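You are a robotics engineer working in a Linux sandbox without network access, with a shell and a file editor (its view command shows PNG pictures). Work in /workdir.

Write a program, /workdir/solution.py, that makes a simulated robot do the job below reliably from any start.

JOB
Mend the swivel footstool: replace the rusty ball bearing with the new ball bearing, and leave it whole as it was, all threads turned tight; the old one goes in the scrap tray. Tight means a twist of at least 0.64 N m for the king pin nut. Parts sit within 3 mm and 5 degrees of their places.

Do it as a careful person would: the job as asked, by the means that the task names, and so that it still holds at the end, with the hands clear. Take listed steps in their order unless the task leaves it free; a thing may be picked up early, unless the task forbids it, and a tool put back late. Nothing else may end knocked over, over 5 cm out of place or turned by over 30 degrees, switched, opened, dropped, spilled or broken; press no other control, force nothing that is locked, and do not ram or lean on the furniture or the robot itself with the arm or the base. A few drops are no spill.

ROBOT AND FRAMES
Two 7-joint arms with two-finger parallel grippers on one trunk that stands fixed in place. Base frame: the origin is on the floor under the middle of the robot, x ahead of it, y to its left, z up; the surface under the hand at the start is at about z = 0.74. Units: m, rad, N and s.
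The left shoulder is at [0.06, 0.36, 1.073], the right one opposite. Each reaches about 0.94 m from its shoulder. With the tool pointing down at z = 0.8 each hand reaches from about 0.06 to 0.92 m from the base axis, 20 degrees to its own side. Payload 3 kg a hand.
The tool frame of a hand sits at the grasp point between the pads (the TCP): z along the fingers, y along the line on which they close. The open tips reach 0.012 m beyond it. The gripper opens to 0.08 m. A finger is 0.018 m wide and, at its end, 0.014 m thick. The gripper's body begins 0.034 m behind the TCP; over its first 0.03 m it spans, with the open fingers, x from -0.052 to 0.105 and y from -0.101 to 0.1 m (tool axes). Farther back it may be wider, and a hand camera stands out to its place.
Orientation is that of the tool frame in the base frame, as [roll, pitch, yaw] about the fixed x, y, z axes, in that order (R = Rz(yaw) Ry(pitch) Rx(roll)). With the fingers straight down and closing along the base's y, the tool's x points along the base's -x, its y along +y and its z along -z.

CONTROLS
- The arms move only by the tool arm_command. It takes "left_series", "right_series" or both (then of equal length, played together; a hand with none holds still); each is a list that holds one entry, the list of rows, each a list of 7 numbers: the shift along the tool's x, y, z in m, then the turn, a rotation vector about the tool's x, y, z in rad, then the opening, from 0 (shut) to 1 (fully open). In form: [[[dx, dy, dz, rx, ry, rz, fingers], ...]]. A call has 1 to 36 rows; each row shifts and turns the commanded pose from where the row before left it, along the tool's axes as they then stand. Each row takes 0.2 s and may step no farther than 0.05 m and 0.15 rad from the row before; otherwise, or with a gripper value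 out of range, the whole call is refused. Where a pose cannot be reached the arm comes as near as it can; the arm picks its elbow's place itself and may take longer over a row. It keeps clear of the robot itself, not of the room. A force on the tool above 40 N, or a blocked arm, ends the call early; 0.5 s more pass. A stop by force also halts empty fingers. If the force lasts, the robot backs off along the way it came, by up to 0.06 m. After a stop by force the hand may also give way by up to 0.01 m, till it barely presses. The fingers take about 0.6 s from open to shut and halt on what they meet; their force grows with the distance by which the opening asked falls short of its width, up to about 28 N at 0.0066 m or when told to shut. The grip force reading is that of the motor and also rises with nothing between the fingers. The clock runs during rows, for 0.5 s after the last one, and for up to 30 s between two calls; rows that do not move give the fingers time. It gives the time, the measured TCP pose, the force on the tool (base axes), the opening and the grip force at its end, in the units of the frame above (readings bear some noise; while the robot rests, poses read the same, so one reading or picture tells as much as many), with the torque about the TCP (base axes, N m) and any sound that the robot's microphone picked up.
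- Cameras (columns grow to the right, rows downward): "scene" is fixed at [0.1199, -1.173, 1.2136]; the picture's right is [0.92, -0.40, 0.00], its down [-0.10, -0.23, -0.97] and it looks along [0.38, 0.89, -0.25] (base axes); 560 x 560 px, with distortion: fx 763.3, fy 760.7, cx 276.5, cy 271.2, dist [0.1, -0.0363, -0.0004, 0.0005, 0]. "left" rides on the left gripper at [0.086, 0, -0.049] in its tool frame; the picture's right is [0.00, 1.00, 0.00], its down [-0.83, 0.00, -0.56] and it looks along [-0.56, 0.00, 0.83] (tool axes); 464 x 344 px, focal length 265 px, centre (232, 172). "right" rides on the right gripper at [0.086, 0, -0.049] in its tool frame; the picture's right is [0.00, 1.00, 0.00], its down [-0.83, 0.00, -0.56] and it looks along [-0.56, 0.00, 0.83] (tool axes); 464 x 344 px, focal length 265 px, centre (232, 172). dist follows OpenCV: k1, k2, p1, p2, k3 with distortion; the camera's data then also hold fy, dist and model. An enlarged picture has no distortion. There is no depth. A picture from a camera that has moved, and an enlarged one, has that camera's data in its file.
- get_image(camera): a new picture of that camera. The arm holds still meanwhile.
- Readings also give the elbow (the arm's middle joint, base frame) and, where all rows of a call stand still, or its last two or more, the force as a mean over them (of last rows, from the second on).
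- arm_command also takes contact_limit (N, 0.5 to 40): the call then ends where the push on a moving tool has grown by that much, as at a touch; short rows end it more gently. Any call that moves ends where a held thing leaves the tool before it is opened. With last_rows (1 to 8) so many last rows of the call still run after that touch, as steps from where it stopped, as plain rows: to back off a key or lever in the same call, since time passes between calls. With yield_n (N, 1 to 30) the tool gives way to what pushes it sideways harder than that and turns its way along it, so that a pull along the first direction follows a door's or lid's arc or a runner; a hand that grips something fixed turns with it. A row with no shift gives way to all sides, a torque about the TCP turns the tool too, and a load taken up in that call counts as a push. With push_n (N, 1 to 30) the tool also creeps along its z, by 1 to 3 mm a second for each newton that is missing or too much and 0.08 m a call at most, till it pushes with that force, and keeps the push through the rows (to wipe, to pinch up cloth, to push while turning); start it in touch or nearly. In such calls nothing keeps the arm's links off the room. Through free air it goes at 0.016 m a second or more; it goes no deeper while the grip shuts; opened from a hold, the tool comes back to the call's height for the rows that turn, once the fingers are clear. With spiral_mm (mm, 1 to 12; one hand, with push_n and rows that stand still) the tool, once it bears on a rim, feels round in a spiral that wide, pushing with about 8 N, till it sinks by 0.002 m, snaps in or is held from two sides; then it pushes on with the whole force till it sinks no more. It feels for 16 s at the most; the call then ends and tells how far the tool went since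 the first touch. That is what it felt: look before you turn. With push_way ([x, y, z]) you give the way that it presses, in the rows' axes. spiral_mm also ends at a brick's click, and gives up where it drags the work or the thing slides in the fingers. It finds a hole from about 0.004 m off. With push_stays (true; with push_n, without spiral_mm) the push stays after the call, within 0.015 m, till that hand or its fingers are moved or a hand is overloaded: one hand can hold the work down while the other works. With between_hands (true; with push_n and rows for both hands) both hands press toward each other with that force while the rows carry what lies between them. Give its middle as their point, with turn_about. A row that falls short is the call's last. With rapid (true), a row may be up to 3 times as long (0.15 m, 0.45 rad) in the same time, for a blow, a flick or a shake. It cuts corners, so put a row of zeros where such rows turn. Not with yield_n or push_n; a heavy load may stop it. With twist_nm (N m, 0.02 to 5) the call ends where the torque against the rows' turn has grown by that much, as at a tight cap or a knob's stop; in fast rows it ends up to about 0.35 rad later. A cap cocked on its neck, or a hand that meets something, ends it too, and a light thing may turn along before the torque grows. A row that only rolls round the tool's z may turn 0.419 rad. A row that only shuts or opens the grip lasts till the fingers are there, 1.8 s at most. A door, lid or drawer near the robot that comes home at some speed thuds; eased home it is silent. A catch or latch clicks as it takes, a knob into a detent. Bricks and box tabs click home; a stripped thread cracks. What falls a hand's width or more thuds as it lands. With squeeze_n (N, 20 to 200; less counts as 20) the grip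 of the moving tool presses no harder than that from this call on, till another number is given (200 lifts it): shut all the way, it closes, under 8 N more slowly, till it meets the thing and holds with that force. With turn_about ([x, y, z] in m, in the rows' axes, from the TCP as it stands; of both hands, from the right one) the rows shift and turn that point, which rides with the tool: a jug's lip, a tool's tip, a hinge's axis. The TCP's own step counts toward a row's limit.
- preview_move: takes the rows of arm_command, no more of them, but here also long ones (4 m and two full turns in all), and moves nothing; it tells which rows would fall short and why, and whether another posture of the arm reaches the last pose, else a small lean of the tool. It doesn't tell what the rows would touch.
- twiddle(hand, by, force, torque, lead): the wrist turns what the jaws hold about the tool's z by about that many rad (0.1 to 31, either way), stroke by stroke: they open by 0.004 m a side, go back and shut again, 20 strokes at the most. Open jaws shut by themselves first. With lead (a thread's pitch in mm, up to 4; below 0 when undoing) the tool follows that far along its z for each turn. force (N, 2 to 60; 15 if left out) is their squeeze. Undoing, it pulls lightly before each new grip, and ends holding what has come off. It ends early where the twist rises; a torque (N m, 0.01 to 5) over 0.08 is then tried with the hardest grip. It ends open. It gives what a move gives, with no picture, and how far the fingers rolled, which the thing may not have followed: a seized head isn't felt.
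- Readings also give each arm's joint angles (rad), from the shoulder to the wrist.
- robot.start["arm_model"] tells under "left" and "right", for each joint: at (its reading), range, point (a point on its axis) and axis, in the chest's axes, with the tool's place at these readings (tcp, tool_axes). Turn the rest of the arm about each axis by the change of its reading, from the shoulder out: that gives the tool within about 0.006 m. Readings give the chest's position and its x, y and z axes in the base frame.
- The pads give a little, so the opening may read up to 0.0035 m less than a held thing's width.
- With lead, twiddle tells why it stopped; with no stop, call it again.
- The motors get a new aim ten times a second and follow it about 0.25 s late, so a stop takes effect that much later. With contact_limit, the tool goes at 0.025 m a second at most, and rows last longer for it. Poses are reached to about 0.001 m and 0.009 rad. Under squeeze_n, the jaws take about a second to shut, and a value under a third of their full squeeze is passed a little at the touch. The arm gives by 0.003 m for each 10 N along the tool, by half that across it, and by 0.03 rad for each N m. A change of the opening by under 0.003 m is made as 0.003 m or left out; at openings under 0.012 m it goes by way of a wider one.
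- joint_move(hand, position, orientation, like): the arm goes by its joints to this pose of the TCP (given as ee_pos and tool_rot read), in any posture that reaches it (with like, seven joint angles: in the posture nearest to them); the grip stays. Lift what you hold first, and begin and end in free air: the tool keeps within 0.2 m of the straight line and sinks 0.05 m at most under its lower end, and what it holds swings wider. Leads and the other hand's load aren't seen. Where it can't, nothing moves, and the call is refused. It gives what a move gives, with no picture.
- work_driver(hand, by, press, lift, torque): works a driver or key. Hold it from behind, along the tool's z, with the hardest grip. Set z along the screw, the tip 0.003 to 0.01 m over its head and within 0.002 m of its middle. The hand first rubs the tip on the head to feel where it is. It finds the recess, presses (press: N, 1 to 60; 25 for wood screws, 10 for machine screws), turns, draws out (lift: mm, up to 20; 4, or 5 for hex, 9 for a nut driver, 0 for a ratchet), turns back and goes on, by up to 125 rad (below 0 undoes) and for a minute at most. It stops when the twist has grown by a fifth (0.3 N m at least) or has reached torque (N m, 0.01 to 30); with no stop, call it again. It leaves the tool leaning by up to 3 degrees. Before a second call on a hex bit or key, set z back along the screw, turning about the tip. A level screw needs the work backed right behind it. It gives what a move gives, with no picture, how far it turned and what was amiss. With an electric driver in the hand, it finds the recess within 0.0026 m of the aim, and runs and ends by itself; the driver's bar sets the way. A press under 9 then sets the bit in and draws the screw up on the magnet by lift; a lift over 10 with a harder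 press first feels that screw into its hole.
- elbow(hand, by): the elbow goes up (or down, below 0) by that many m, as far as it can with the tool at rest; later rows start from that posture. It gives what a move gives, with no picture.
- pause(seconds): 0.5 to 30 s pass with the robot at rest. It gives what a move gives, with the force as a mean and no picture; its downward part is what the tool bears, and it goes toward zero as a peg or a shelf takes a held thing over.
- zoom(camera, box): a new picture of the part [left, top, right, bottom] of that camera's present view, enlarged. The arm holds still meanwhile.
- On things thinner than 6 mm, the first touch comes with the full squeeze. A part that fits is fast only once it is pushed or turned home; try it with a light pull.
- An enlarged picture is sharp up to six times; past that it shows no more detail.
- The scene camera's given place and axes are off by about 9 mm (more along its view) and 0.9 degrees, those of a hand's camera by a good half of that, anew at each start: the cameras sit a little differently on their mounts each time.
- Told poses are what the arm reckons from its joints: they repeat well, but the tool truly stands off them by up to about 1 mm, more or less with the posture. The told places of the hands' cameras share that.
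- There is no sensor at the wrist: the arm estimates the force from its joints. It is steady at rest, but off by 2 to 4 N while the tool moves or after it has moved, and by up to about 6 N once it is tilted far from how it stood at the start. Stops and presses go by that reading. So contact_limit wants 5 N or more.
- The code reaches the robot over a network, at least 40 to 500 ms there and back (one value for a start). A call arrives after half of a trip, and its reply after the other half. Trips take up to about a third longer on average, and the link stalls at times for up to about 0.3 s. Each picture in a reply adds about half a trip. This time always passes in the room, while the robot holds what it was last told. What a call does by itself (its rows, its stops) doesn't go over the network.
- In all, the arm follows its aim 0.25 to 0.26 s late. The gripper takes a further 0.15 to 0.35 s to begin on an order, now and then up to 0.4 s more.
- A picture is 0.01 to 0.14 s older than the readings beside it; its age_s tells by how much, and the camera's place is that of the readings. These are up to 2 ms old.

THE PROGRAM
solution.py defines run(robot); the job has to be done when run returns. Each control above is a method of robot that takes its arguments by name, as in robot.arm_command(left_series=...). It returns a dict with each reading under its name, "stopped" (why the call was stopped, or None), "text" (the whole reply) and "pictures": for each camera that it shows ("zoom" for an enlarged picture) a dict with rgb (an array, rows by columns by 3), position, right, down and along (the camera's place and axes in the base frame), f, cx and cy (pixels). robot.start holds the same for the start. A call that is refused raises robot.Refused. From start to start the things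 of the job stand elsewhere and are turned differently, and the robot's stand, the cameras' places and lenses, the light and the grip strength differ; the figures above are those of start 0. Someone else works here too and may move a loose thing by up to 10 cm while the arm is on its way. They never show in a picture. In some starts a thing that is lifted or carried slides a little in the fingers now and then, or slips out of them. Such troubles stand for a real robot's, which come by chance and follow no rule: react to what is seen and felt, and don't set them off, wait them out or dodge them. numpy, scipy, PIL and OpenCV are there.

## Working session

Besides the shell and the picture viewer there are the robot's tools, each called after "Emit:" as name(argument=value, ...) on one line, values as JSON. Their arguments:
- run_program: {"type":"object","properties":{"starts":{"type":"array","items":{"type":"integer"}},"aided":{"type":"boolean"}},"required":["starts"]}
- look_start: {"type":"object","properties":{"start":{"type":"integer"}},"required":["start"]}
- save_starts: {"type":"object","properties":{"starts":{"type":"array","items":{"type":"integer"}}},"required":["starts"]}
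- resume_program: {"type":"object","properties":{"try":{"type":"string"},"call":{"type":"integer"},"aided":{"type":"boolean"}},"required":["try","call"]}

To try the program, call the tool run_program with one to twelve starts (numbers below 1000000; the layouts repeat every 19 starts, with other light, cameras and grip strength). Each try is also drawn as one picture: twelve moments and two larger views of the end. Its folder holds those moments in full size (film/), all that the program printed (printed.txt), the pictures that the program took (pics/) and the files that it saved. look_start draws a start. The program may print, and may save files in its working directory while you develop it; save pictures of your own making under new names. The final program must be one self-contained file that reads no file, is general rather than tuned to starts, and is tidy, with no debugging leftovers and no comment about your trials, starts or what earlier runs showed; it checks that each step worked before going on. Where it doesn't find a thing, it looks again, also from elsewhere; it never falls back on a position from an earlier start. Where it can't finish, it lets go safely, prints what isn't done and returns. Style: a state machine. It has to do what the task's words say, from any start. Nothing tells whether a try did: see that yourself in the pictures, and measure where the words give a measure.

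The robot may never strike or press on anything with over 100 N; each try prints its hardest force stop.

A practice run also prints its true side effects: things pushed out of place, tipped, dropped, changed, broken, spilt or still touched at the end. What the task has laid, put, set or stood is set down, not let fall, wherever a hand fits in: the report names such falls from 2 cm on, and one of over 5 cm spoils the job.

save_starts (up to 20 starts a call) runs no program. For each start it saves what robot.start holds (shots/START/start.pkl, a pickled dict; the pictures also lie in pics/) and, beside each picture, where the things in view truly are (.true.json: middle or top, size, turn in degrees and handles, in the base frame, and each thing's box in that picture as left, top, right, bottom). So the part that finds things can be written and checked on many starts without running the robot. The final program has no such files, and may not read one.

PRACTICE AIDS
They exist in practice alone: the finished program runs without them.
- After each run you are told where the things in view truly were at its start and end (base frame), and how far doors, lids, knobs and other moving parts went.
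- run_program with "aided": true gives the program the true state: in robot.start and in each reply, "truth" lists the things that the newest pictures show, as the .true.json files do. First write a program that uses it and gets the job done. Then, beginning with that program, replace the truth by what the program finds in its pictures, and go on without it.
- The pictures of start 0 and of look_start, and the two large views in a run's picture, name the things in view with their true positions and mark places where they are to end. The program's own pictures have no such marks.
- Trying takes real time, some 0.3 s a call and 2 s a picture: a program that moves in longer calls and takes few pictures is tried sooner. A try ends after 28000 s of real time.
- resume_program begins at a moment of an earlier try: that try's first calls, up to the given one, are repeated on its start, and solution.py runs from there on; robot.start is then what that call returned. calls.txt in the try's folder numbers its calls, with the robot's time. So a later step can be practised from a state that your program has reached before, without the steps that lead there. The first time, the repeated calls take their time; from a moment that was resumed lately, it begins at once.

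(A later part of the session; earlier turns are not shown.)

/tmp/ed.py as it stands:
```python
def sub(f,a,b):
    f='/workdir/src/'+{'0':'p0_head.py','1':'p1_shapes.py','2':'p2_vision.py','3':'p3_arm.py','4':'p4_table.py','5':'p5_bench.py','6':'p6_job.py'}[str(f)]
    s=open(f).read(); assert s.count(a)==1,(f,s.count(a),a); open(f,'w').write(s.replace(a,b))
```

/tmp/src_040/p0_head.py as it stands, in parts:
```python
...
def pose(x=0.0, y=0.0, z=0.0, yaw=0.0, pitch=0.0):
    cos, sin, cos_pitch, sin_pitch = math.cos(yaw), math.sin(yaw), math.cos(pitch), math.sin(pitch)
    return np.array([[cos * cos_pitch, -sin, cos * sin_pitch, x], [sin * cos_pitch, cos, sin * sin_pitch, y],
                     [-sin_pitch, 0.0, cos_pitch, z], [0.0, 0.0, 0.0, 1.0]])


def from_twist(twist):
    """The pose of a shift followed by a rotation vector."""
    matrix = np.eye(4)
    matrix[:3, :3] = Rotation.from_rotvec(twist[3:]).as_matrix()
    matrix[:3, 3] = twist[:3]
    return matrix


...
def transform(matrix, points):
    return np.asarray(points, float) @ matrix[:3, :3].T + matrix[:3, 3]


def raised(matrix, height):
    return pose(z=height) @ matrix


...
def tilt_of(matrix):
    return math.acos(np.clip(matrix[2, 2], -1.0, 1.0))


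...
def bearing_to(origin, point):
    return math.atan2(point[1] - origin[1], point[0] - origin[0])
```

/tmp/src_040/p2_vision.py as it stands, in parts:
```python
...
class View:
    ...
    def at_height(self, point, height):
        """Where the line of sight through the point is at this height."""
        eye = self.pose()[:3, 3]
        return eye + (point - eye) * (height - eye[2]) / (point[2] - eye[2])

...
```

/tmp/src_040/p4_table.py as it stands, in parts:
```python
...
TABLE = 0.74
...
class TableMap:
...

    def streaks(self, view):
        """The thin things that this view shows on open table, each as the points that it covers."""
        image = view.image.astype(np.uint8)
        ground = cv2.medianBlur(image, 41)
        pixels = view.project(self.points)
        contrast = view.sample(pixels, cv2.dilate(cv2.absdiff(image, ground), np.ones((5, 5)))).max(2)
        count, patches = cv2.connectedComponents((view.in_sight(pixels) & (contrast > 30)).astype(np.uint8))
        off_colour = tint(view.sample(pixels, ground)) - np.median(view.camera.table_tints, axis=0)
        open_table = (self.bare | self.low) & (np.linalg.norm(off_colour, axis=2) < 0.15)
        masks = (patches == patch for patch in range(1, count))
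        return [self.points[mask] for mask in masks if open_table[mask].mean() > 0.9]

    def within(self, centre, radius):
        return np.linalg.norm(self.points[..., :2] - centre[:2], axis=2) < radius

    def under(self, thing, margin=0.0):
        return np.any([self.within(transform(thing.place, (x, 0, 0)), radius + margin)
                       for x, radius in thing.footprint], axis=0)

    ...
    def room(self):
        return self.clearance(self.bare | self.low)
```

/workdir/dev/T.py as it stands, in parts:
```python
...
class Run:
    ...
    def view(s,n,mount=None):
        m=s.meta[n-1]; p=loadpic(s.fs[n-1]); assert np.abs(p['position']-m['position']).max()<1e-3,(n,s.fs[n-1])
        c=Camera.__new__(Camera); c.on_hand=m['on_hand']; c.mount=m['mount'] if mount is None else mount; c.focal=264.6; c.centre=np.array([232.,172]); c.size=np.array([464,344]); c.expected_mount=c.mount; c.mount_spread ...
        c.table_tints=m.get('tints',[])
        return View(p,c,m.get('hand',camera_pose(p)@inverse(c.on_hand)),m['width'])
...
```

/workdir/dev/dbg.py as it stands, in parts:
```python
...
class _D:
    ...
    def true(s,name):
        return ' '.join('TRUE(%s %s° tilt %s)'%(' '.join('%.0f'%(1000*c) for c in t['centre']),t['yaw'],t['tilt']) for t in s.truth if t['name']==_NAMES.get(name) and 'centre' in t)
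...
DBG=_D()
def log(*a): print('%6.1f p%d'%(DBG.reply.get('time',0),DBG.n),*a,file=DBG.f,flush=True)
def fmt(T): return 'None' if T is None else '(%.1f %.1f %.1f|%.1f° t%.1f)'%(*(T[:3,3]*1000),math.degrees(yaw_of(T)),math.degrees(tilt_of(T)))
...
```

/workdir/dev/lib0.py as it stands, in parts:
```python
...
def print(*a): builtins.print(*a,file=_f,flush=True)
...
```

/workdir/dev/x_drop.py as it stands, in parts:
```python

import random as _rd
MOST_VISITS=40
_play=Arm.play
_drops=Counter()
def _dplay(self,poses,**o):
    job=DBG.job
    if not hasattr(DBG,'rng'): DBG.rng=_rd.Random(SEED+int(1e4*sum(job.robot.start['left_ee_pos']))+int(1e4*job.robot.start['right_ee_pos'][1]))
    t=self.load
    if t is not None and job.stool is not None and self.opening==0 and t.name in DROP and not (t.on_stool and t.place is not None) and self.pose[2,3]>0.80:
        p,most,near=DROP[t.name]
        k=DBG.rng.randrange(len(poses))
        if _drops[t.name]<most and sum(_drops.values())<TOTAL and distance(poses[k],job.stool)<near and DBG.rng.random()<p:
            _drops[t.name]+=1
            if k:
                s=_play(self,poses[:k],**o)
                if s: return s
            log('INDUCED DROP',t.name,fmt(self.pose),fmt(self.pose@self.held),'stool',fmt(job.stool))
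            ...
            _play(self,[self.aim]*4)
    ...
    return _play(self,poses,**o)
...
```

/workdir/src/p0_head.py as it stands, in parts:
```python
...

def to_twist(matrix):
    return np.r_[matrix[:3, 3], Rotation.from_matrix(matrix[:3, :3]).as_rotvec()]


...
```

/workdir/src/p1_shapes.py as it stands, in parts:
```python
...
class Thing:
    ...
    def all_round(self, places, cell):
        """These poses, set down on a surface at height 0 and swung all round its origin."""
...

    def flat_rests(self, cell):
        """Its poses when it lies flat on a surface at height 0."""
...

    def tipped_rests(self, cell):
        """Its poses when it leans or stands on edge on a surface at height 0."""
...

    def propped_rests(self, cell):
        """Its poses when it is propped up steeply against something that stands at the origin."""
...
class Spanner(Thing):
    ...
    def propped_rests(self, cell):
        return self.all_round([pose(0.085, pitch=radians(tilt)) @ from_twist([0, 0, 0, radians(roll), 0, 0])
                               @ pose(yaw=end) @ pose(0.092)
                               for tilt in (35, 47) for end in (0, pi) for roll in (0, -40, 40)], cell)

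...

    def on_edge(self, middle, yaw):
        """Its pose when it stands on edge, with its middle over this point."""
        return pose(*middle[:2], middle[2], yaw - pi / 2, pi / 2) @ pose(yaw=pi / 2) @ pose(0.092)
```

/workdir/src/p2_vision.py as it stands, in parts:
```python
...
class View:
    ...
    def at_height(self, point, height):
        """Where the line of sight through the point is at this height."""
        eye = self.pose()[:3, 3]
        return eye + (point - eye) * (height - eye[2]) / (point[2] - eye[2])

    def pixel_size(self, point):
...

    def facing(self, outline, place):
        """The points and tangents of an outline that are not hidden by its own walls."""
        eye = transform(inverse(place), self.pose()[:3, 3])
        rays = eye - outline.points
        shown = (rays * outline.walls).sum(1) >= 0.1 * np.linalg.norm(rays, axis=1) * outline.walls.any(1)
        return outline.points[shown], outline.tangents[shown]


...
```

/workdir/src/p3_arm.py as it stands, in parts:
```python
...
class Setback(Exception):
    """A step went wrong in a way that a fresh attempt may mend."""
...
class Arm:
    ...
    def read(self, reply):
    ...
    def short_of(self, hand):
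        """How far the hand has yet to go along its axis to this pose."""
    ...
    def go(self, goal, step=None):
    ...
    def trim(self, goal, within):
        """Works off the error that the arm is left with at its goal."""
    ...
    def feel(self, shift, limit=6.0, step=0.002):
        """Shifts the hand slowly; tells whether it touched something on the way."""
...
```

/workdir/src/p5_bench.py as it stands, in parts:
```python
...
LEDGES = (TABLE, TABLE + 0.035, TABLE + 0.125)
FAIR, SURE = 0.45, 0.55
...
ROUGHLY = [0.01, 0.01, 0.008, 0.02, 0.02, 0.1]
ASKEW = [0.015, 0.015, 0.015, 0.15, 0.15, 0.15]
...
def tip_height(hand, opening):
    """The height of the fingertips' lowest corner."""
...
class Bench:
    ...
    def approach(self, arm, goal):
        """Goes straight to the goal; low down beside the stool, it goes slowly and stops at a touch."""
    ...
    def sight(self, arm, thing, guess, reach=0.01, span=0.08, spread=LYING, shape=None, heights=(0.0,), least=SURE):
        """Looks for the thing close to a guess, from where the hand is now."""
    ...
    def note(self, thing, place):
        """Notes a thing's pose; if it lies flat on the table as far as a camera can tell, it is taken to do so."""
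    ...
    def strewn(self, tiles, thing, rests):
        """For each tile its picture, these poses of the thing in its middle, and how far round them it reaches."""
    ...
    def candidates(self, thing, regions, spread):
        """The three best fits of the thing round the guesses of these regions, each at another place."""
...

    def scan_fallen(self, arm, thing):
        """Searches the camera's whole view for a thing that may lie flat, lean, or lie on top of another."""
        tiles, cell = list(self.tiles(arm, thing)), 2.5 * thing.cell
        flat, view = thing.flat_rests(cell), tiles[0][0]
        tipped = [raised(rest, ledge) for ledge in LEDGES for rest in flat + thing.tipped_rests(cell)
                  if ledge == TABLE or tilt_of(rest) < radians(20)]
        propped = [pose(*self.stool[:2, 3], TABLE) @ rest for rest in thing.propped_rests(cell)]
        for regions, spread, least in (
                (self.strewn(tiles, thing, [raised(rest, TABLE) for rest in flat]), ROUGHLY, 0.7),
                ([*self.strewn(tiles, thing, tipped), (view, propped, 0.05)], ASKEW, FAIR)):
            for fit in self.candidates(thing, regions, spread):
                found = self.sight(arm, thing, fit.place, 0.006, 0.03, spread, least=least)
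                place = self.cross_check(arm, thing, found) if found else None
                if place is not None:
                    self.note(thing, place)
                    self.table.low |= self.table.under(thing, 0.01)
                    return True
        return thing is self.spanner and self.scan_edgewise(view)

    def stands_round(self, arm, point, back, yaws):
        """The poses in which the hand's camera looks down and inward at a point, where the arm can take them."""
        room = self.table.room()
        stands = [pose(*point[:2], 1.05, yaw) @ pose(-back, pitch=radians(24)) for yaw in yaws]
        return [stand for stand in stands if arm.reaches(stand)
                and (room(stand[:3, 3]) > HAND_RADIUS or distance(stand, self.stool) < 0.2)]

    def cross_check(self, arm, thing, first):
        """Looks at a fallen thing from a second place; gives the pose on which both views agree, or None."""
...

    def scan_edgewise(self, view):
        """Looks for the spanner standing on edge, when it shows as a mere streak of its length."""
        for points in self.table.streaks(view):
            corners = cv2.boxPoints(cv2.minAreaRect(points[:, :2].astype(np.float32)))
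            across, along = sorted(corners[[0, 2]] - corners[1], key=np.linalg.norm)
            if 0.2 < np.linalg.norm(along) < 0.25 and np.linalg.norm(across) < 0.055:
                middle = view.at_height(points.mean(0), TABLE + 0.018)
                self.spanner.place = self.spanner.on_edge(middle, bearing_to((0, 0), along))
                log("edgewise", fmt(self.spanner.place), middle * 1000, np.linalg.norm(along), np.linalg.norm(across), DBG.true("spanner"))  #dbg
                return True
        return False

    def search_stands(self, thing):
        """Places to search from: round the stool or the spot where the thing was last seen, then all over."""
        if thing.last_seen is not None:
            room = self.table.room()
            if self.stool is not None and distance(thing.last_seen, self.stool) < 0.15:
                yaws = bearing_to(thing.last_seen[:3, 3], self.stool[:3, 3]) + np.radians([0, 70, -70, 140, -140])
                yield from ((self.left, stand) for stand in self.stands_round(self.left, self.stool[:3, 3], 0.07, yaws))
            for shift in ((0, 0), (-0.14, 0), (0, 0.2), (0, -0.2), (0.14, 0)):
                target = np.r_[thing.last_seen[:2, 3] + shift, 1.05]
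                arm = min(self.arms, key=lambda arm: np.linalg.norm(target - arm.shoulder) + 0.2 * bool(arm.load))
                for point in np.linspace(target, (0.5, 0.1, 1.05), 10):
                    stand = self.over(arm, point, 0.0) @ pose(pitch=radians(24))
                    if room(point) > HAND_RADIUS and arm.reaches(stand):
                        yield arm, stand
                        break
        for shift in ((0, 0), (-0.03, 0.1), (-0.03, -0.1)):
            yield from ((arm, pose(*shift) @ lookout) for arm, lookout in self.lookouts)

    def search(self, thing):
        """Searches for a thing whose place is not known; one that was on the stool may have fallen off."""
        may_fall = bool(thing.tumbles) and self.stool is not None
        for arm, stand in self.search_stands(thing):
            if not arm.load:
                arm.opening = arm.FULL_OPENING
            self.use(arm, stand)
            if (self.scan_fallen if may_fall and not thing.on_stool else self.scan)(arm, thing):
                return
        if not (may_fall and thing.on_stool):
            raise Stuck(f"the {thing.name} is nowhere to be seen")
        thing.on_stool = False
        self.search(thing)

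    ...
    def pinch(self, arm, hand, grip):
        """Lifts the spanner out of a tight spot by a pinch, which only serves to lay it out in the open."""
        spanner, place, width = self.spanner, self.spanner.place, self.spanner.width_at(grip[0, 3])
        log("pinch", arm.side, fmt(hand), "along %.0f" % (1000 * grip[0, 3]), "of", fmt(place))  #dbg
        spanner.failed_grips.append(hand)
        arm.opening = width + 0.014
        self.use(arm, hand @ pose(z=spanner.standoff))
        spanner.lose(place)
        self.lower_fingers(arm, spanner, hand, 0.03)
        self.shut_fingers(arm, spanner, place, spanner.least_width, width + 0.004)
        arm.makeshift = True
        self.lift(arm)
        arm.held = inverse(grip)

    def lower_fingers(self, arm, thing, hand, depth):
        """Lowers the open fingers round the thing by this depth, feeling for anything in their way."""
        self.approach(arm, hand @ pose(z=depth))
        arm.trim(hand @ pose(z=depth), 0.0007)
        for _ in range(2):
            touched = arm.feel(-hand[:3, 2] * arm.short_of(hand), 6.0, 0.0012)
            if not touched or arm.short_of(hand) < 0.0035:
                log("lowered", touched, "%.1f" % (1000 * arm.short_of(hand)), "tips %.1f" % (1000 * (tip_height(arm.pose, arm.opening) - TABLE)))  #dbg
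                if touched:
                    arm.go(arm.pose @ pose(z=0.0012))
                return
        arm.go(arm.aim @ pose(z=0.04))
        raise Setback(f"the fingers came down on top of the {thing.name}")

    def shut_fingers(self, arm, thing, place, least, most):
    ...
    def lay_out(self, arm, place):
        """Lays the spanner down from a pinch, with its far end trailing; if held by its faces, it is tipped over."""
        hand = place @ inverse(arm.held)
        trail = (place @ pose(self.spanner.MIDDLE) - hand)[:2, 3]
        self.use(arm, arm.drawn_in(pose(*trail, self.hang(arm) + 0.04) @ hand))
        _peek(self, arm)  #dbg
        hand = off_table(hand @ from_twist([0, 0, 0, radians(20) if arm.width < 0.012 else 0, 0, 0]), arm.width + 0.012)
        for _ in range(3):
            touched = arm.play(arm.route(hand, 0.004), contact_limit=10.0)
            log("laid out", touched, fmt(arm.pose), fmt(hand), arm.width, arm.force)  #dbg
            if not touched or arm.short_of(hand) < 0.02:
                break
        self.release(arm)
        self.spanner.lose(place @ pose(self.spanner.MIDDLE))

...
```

View /tmp/a.png

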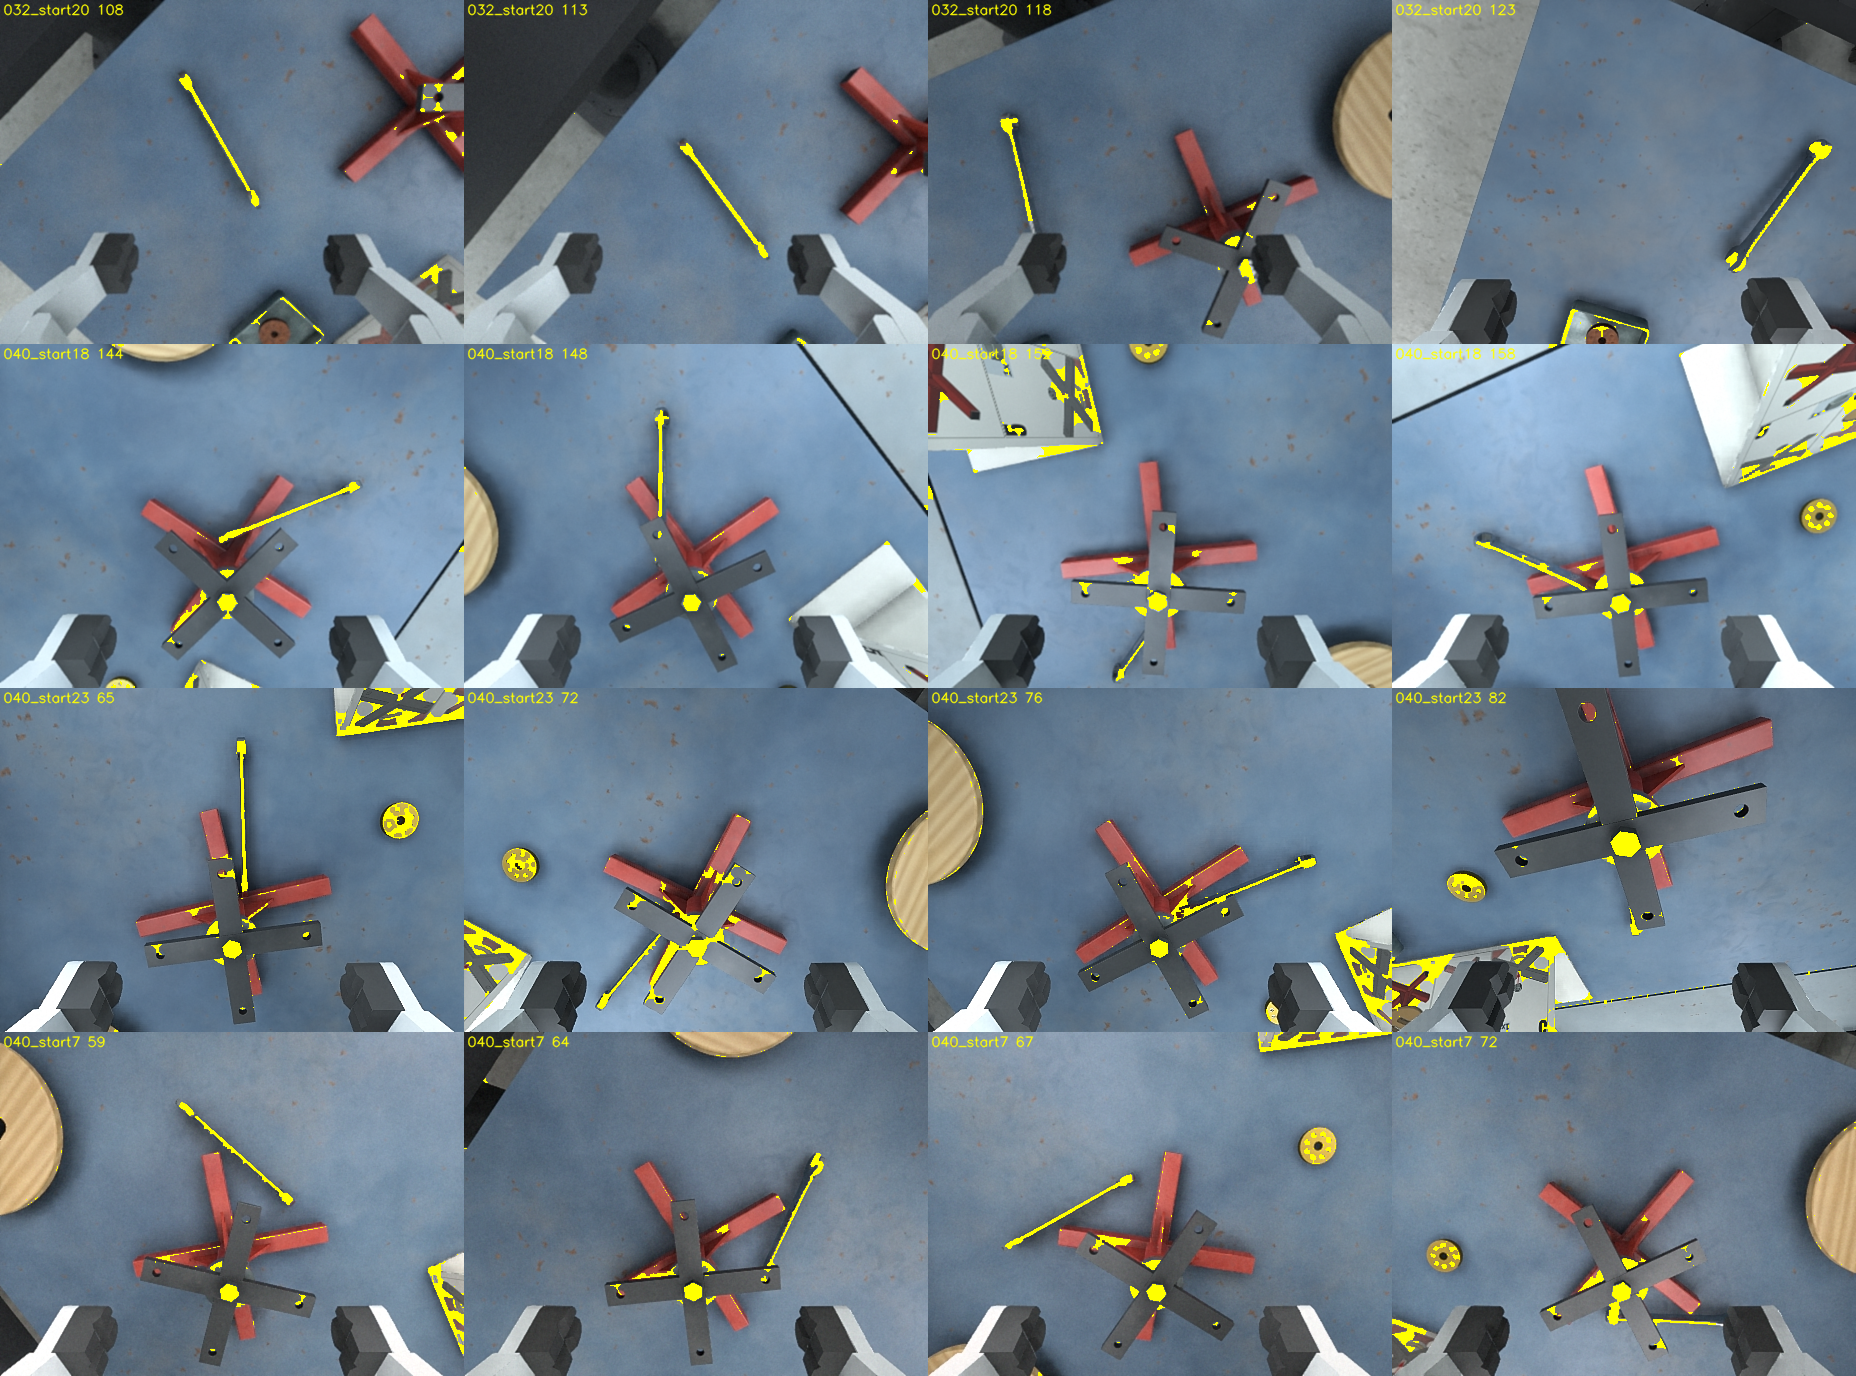

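```bash
cd /workdir && cat > /tmp/e5.py <<'EOF'
exec(open('dev/ed.py').read())
s=open('src/p4_table.py').read()
a=s.index('    def streaks(self, view):'); b=s.index('    def within(self')
open('src/p4_table.py','w').write(s[:a]+s[b:])
sub(2,'''    def facing(self, outline, place):''','''    def streaks(self, height):
        """The thin bright things in the picture, each as the points that its pixels show at this height."""
        ridges = cv2.morphologyEx(self.image.min(2), cv2.MORPH_TOPHAT, np.ones((11, 11))) * self.open_sight
        count, patches = cv2.connectedComponents((ridges > 35).astype(np.uint8))
        for mask in (patches == patch for patch in range(1, count)):
            if mask.sum() > 200 and np.median(ridges[mask]) > 55:
                rays = np.c_[(np.argwhere(mask)[:, ::-1] + 0.5 - self.centre) / self.focal, np.ones(mask.sum())]
                yield self.at_height(transform(self.pose(), rays), height)

    def facing(self, outline, place):''')
sub(2,'''        """Where the line of sight through the point is at this height."""
        eye = self.pose()[:3, 3]
        return eye + (point - eye) * (height - eye[2]) / (point[2] - eye[2])
''','''        """Where the line of sight through a point is at this height."""
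        eye = self.pose()[:3, 3]
        return eye + (point - eye) * (height - eye[2]) / (point[..., 2:] - eye[2])
''')
EOF
python3 /tmp/e5.py; cat > dev/ridge2.py <<'EOF'
import sys
exec(open('/workdir/dev/T.py').read())
sys.path.insert(0,'/workdir/dev'); import S
def lastjob(run):
    cs=sorted(int(f.split('_')[-1][:-4]) for f in glob.glob('/workdir/runs/'+run+'/state_*.pkl'))
    return S.job(run,cs[-1])
for d in ['/workdir/runs/032_start20']+sorted(glob.glob('/workdir/runs/040_*')):
    run=d.split('/')[-1]; r=Run(d); j=lastjob(run); room=j.table.room()
    for m in r.meta:
        if m['f']>300 or m['hand'][2,3]<1.03: continue
        v=r.view(m['n']); tr=[t for t in m['truth'] if t['name']=='spanner' and 'centre' in t]
        got=False
        for P in v.streaks(0.765):
            (cx,cy),sz,ang=cv2.minAreaRect(P[:,:2].astype(np.float32)); L,W=max(sz),min(sz)
            mid=np.array([cx,cy,0.765]); ax=np.linalg.svd(P[:,:2]-P[:,:2].mean(0),full_matrices=False)[2]
            off=np.abs((P[:,:2]-P[:,:2].mean(0))@ax[1]); 
            if 0.17<L<0.26 and W<0.05:
                t=tr[0] if tr else dict(centre=[0,0,0],yaw=0,tilt=-1); e=(np.array(t['centre'])[:2]-mid[:2])
                got=True
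                print(run,m['n'],'L%.0f W%.0f off%.1f room%.0f'%(1000*L,1000*W,1000*np.median(off),1000*room(P).min()),'tilt',t['tilt'],'z%.0f'%(1000*t['centre'][2]),'err along %.0f across %.0f'%(1000*e@ax[0],1000*e@ax[1]), '' if abs(e@ax[1])<0.05 else 'FALSE')
EOF
python3 dev/ridge2.py > /tmp/r2.txt; wc -l /tmp/r2.txt; awk '{split($5,a,"off"); if (a[2]<3.2) print}' /tmp/r2.txt
```

```text
0 /tmp/r2.txtTraceback (most recent call last):
  File "/workdir/dev/ridge2.py", line 10, in <module>
    if m['f']>300 or m['hand'][2,3]<1.03: continue
                     ~^^^^^^^^
KeyError: 'hand'
```

```bash
cd /workdir && sed -i "s/m\['hand'\]\[2,3\]<1.03/m['position'][2]<1.09/" dev/ridge2.py && python3 dev/ridge2.py > /tmp/r2.txt; wc -l /tmp/r2.txt; awk '{split($5,a,"off"); if (a[2]<3.2) print}' /tmp/r2.txt
```

```text
195 /tmp/r2.txt
032_start20 108 L176 W13 off1.4 room90 tilt 90 z756 err along 11 across 0 
032_start20 113 L206 W13 off1.7 room90 tilt 90 z756 err along -3 across -2 
032_start20 123 L179 W27 off1.9 room85 tilt 90 z756 err along 16 across 4 
032_start20 153 L178 W11 off1.1 room90 tilt 90 z756 err along 11 across -4 
032_start20 183 L206 W24 off1.8 room90 tilt 90 z756 err along -2 across 6 
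040_start14 49 L174 W7 off1.3 room271 tilt 122 z756 err along 13 across 4 
040_start14 52 L172 W14 off1.6 room271 tilt 122 z756 err along 13 across 8 
040_start14 68 L173 W14 off1.6 room271 tilt 122 z756 err along 13 across -7 
040_start14 74 L200 W12 off1.6 room266 tilt 122 z756 err along 3 across -6 
040_start14 84 L172 W10 off1.5 room271 tilt 122 z756 err along 12 across 4 
040_start18 82 L205 W25 off2.9 room65 tilt 21 z767 err along 8 across -4 
040_start18 122 L201 W27 off3.1 room56 tilt 20 z767 err along 7 across -4 
040_start18 144 L207 W13 off1.5 room38 tilt 71 z770 err along -6 across -2 
040_start18 158 L170 W9 off1.4 room40 tilt 71 z770 err along 11 across 9 
040_start18 168 L189 W27 off2.0 room50 tilt 71 z770 err along 25 across -14 
040_start18 175 L206 W16 off1.7 room38 tilt 71 z770 err along 6 across -4 
040_start18 207 L202 W18 off1.8 room36 tilt 71 z770 err along 3 across -8 
040_start23 65 L184 W7 off1.2 room120 tilt 90 z757 err along -8 across 2 
040_start23 76 L182 W7 off1.1 room120 tilt 90 z757 err along -6 across -2 
040_start23 83 L171 W17 off1.2 room104 tilt 90 z757 err along -13 across 3 
040_start23 89 L208 W12 off1.4 room104 tilt 90 z757 err along -3 across -2 
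040_start23 125 L170 W14 off1.2 room104 tilt 90 z757 err along -15 across 2 
040_start23 168 L172 W17 off1.9 room104 tilt 90 z757 err along -13 across 5 
040_start27 3 L222 W6 off1.0 room15 tilt -1 z0 err along -553 across 964 FALSE
040_start27 3 L221 W4 off1.8 room5 tilt -1 z0 err along -3 across 966 FALSE
040_start27 9 L201 W27 off3.0 room185 tilt 1 z745 err along -6 across 11 
040_start27 10 L201 W27 off3.0 room185 tilt 1 z745 err along -6 across 9 
040_start27 11 L201 W27 off3.0 room185 tilt 1 z745 err along -6 across 11 
040_start27 13 L201 W27 off2.9 room185 tilt 1 z745 err along -6 across 11 
040_start27 15 L201 W27 off3.1 room185 tilt 1 z745 err along -6 across 11 
040_start29 63 L206 W23 off3.0 room145 tilt 8 z759 err along -2 across 6 
040_start34 74 L173 W16 off2.3 room155 tilt 34 z765 err along 10 across 1 
040_start4 224 L178 W7 off1.0 room193 tilt 48 z769 err along 12 across 4 
040_start54 100 L181 W17 off1.3 room70 tilt 58 z756 err along 14 across -3 
040_start54 111 L174 W12 off0.8 room75 tilt 58 z756 err along -15 across -2 
040_start54 125 L174 W13 off0.9 room75 tilt 58 z756 err along 15 across 2 
040_start54 131 L171 W19 off1.9 room70 tilt 58 z756 err along 16 across -8 
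040_start54 146 L176 W13 off1.0 room70 tilt 58 z756 err along 15 across 3 
040_start54 172 L172 W13 off0.8 room75 tilt 58 z756 err along -13 across 2 
040_start54 177 L177 W12 off1.0 room73 tilt 58 z756 err along -15 across 3 
040_start54 192 L171 W22 off2.5 room70 tilt 58 z756 err along 17 across -7 
040_start54 203 L170 W14 off0.8 room75 tilt 58 z756 err along -14 across 1 
040_start54 217 L173 W13 off0.9 room75 tilt 58 z756 err along -15 across -1 
040_start54 229 L172 W20 off1.0 room73 tilt 58 z756 err along -16 across -1 
040_start54 242 L172 W21 off1.0 room74 tilt 58 z756 err along -16 across -2 
040_start54 256 L172 W7 off0.9 room75 tilt 58 z756 err along -14 across 3 
040_start54 271 L202 W14 off1.4 room74 tilt 58 z756 err along 0 across 5 
040_start54 283 L176 W29 off3.1 room70 tilt 58 z756 err along 13 across -6 
040_start7 59 L174 W12 off1.1 room243 tilt 90 z756 err along -15 across 1 
040_start7 67 L186 W9 off1.2 room261 tilt 90 z756 err along -7 across 0 
040_start7 76 L176 W16 off1.1 room245 tilt 90 z756 err along -15 across 3 
040_start7 79 L191 W26 off1.9 room256 tilt 90 z756 err along 1 across 6 
040_start7 85 L171 W12 off1.5 room243 tilt 90 z756 err along -15 across -1 
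040_start7 99 L204 W16 off1.9 room244 tilt 90 z756 err along -4 across -1 
040_start7 106 L181 W8 off1.0 room261 tilt 90 z756 err along 7 across -1 
040_start7 125 L172 W14 off1.2 room246 tilt 90 z756 err along -14 across 3 
040_start8 9 L205 W27 off2.8 room192 tilt 1 z745 err along -0 across 1 
040_start8 10 L205 W27 off3.0 room192 tilt 1 z745 err along -0 across -2 
040_start8 11 L205 W27 off2.8 room192 tilt 1 z745 err along -0 across 1 
040_start8 13 L204 W27 off2.8 room192 tilt 1 z745 err along -0 across -2 
040_start8 15 L204 W27 off2.8 room192 tilt 1 z745 err along 0 across 1 
```

```bash
cd /workdir && cat > /tmp/e6.py <<'EOF'
exec(open('dev/ed.py').read())
s=open('src/p5_bench.py').read()
a=s.index('    def scan_edgewise(self, view):'); b=s.index('    def search_stands(self')
new='''    def scan_edgewise(self, view):
        """Looks for the spanner standing on edge, when it shows as a mere streak of nearly its length."""
        for points in view.streaks(TABLE + 0.025):
            middle = points.mean(0)
            axes = np.linalg.svd(points - middle, full_matrices=False)[2]
            along, across = axes[:2] @ (points - middle).T
            if (0.165 < np.ptp(along) < 0.225 and np.median(np.abs(across)) < 0.0023
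                    and self.table.room()(points).min() > 0.03):
                self.spanner.stand_on_edge(*middle[:2], TABLE + 0.014, bearing_to((0, 0), axes[0]))
                log("edgewise", fmt(self.spanner.place), middle * 1000, np.ptp(along), DBG.true("spanner"))  #dbg
                return True
        return False

'''
s=s[:a]+new+s[b:]
a=s.index('    def scan_fallen(self'); b=s.index('    def stands_round(self')
new='''    def scan_fallen(self, arm, thing):
        """Searches the camera's whole view for a thing that may lie flat, lean, or lie on top of another."""
        tiles, cell = list(self.tiles(arm, thing)), 2.5 * thing.cell
        flat, view = thing.flat_rests(cell), tiles[0][0]
        propped = [pose(*self.stool[:2, 3], TABLE) @ rest for rest in thing.propped_rests(cell)]
        tipped = [raised(rest, ledge) for ledge in LEDGES for rest in flat + thing.tipped_rests(cell)
                  if ledge == TABLE or tilt_of(rest) < radians(20)]

        def found_in(regions, spread, least):
            for fit in self.candidates(thing, regions, spread):
                found = self.sight(arm, thing, fit.place, 0.006, 0.03, spread, least=least)
                place = self.cross_check(arm, thing, found) if found else None
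                if place is not None:
                    self.note(thing, place)
                    self.table.low |= self.table.under(thing, 0.01)
                    return True
            return False

        return (found_in(self.strewn(tiles, thing, [raised(rest, TABLE) for rest in flat]), ROUGHLY, 0.7)
                or found_in([(view, propped, 0.05)], ASKEW, SURE)
                or (thing is self.spanner and self.scan_edgewise(view))
                or found_in([*self.strewn(tiles, thing, tipped), (view, propped, 0.05)], ASKEW, FAIR))

'''
s=s[:a]+new+s[b:]
open('src/p5_bench.py','w').write(s)
sub(1,'''    def on_edge(self, middle, yaw):
        """Its pose when it stands on edge, with its middle over this point."""
        return pose(*middle[:2], middle[2], yaw - pi / 2, pi / 2) @ pose(yaw=pi / 2) @ pose(0.092)
''','''    def stand_on_edge(self, x, y, z, yaw):
        """Notes that it stands on edge, with its middle at this point."""
        self.place = pose(x, y, z, yaw) @ rolled(pi / 2) @ pose(-self.MIDDLE)
''')
sub(1,'''        return self.all_round([pose(0.085, pitch=radians(tilt)) @ from_twist([0, 0, 0, radians(roll), 0, 0])
                               @ pose(yaw=end) @ pose(0.092)
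''','''        return self.all_round([pose(0.085, pitch=radians(tilt)) @ rolled(radians(roll)) @ pose(yaw=end) @ pose(0.092)
''')
sub(0,'''def to_twist(matrix):''','''def rolled(angle):
    return from_twist([0, 0, 0, angle, 0, 0])


def to_twist(matrix):''')
sub(5,'''hand @ from_twist([0, 0, 0, radians(20) if arm.width < 0.012 else 0, 0, 0]), arm.width + 0.012)''','''hand @ rolled(radians(20) if arm.width < 0.012 else 0.0), arm.width + 0.012)''')
sub(5,'''        """Searches for a thing whose place is not known; one that was on the stool may have fallen off."""
        may_fall = bool(thing.tumbles) and self.stool is not None
        for arm, stand in self.search_stands(thing):
''','''        """Searches for a thing whose place is not known; one that was on the stool may have fallen off.

        After a failed grip the search begins elsewhere, since the view may have misled.
        """
        may_fall = bool(thing.tumbles) and self.stool is not None
        stands, first = list(self.search_stands(thing)), len(thing.failed_grips)
        for arm, stand in stands[first:] + stands[:first]:
''')
sub(5,'''    def lower_fingers(self, arm, thing, hand, depth):
        """Lowers the open fingers round the thing by this depth, feeling for anything in their way."""
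        self.approach(arm, hand @ pose(z=depth))
        arm.trim(hand @ pose(z=depth), 0.0007)
        for _ in range(2):
            touched = arm.feel(-hand[:3, 2] * arm.short_of(hand), 6.0, 0.0012)
            if not touched or arm.short_of(hand) < 0.0035:
                log("lowered", touched, "%.1f" % (1000 * arm.short_of(hand)), "tips %.1f" % (1000 * (tip_height(arm.pose, arm.opening) - TABLE)))  #dbg
                if touched:
                    arm.go(arm.pose @ pose(z=0.0012))
                return
        arm.go(arm.aim @ pose(z=0.04))
        raise Setback(f"the fingers came down on top of the {thing.name}")
''','''    def lower_fingers(self, arm, thing, hand, depth, slack=0.0035):
        """Lowers the open fingers round the thing by this depth, or by this much less if they meet something."""
        self.approach(arm, hand @ pose(z=depth))
        arm.trim(hand @ pose(z=depth), 0.0007)
        for _ in range(2):
            touched = arm.feel(-hand[:3, 2] * arm.short_of(hand), 6.0, 0.0012)
            if not touched or arm.short_of(hand) < 0.0035:
                break
        log("lowered", touched, "%.1f" % (1000 * arm.short_of(hand)), "tips %.1f" % (1000 * (tip_height(arm.pose, arm.opening) - TABLE)))  #dbg
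        if touched and arm.short_of(hand) > slack:
            arm.go(arm.aim @ pose(z=0.04))
            raise Setback(f"the fingers came down on top of the {thing.name}")
        if touched:
            arm.go(arm.pose @ pose(z=0.0012))
''')
sub(5,'''        self.lower_fingers(arm, spanner, hand, 0.03)
''','''        self.lower_fingers(arm, spanner, hand, 0.035, 0.02)
''')
EOF
python3 /tmp/e6.py && cat build.sh resume.sh /tmp/lg.sh; head -5 /tmp/x.py
```

```text
#!/bin/bash
# ./build.sh [extra]  -> development build; ./build.sh final -> clean build
cd /workdir
if [ "$1" = final ]; then cat src/p[0-9]*.py | grep -v '#dbg$' > solution.py
else cat src/p[0-9]*.py dev/dbg.py $1 > solution.py; fi
python3 -m py_compile solution.py
#!/bin/bash
# ./resume.sh run call [stop_state] [extra]
cd /workdir
d=$(ls -d /workdir/runs/$1*); echo "RESUME='$d/state_$2.pkl'; CALL0=$2; STOP_AT='$3'" > /tmp/res.py
[ -n "$4" ] && cat $4 >> /tmp/res.py
./build.sh /tmp/res.py
#!/bin/bash
# lg.sh run from to : condensed log
grep -a -v "^ *[0-9.]* p[0-9]* \(tint\|other way\|candidates\|SOUND\|sight left cross\|strokes\|weave\|press \|eased\)" /workdir/runs/$1/log.txt | awk -v a=${2:-0} -v b=${3:-99999} '$1>=a && $1<=b' | cut -c1-190
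SEED=2; TOTAL=5; DROP={'spanner':(0.3,3,0.15),'seat':(0.45,2,0.3)}; STOP_AT='unscrew_nut'

import random as _rd
MOST_VISITS=40
_play=Arm.play
```

```bash
cd /workdir && sed -i 's/^MOST_VISITS=40/MOST_VISITS=16/' dev/x_drop.py && (echo "SEED=3; TOTAL=3; DROP={'spanner':(0.3,3,0.15)}; STOP_AT='unscrew_nut'"; cat dev/x_drop.py) > /tmp/x.py && ./build.sh /tmp/x.py
```

```text
(no output)
```

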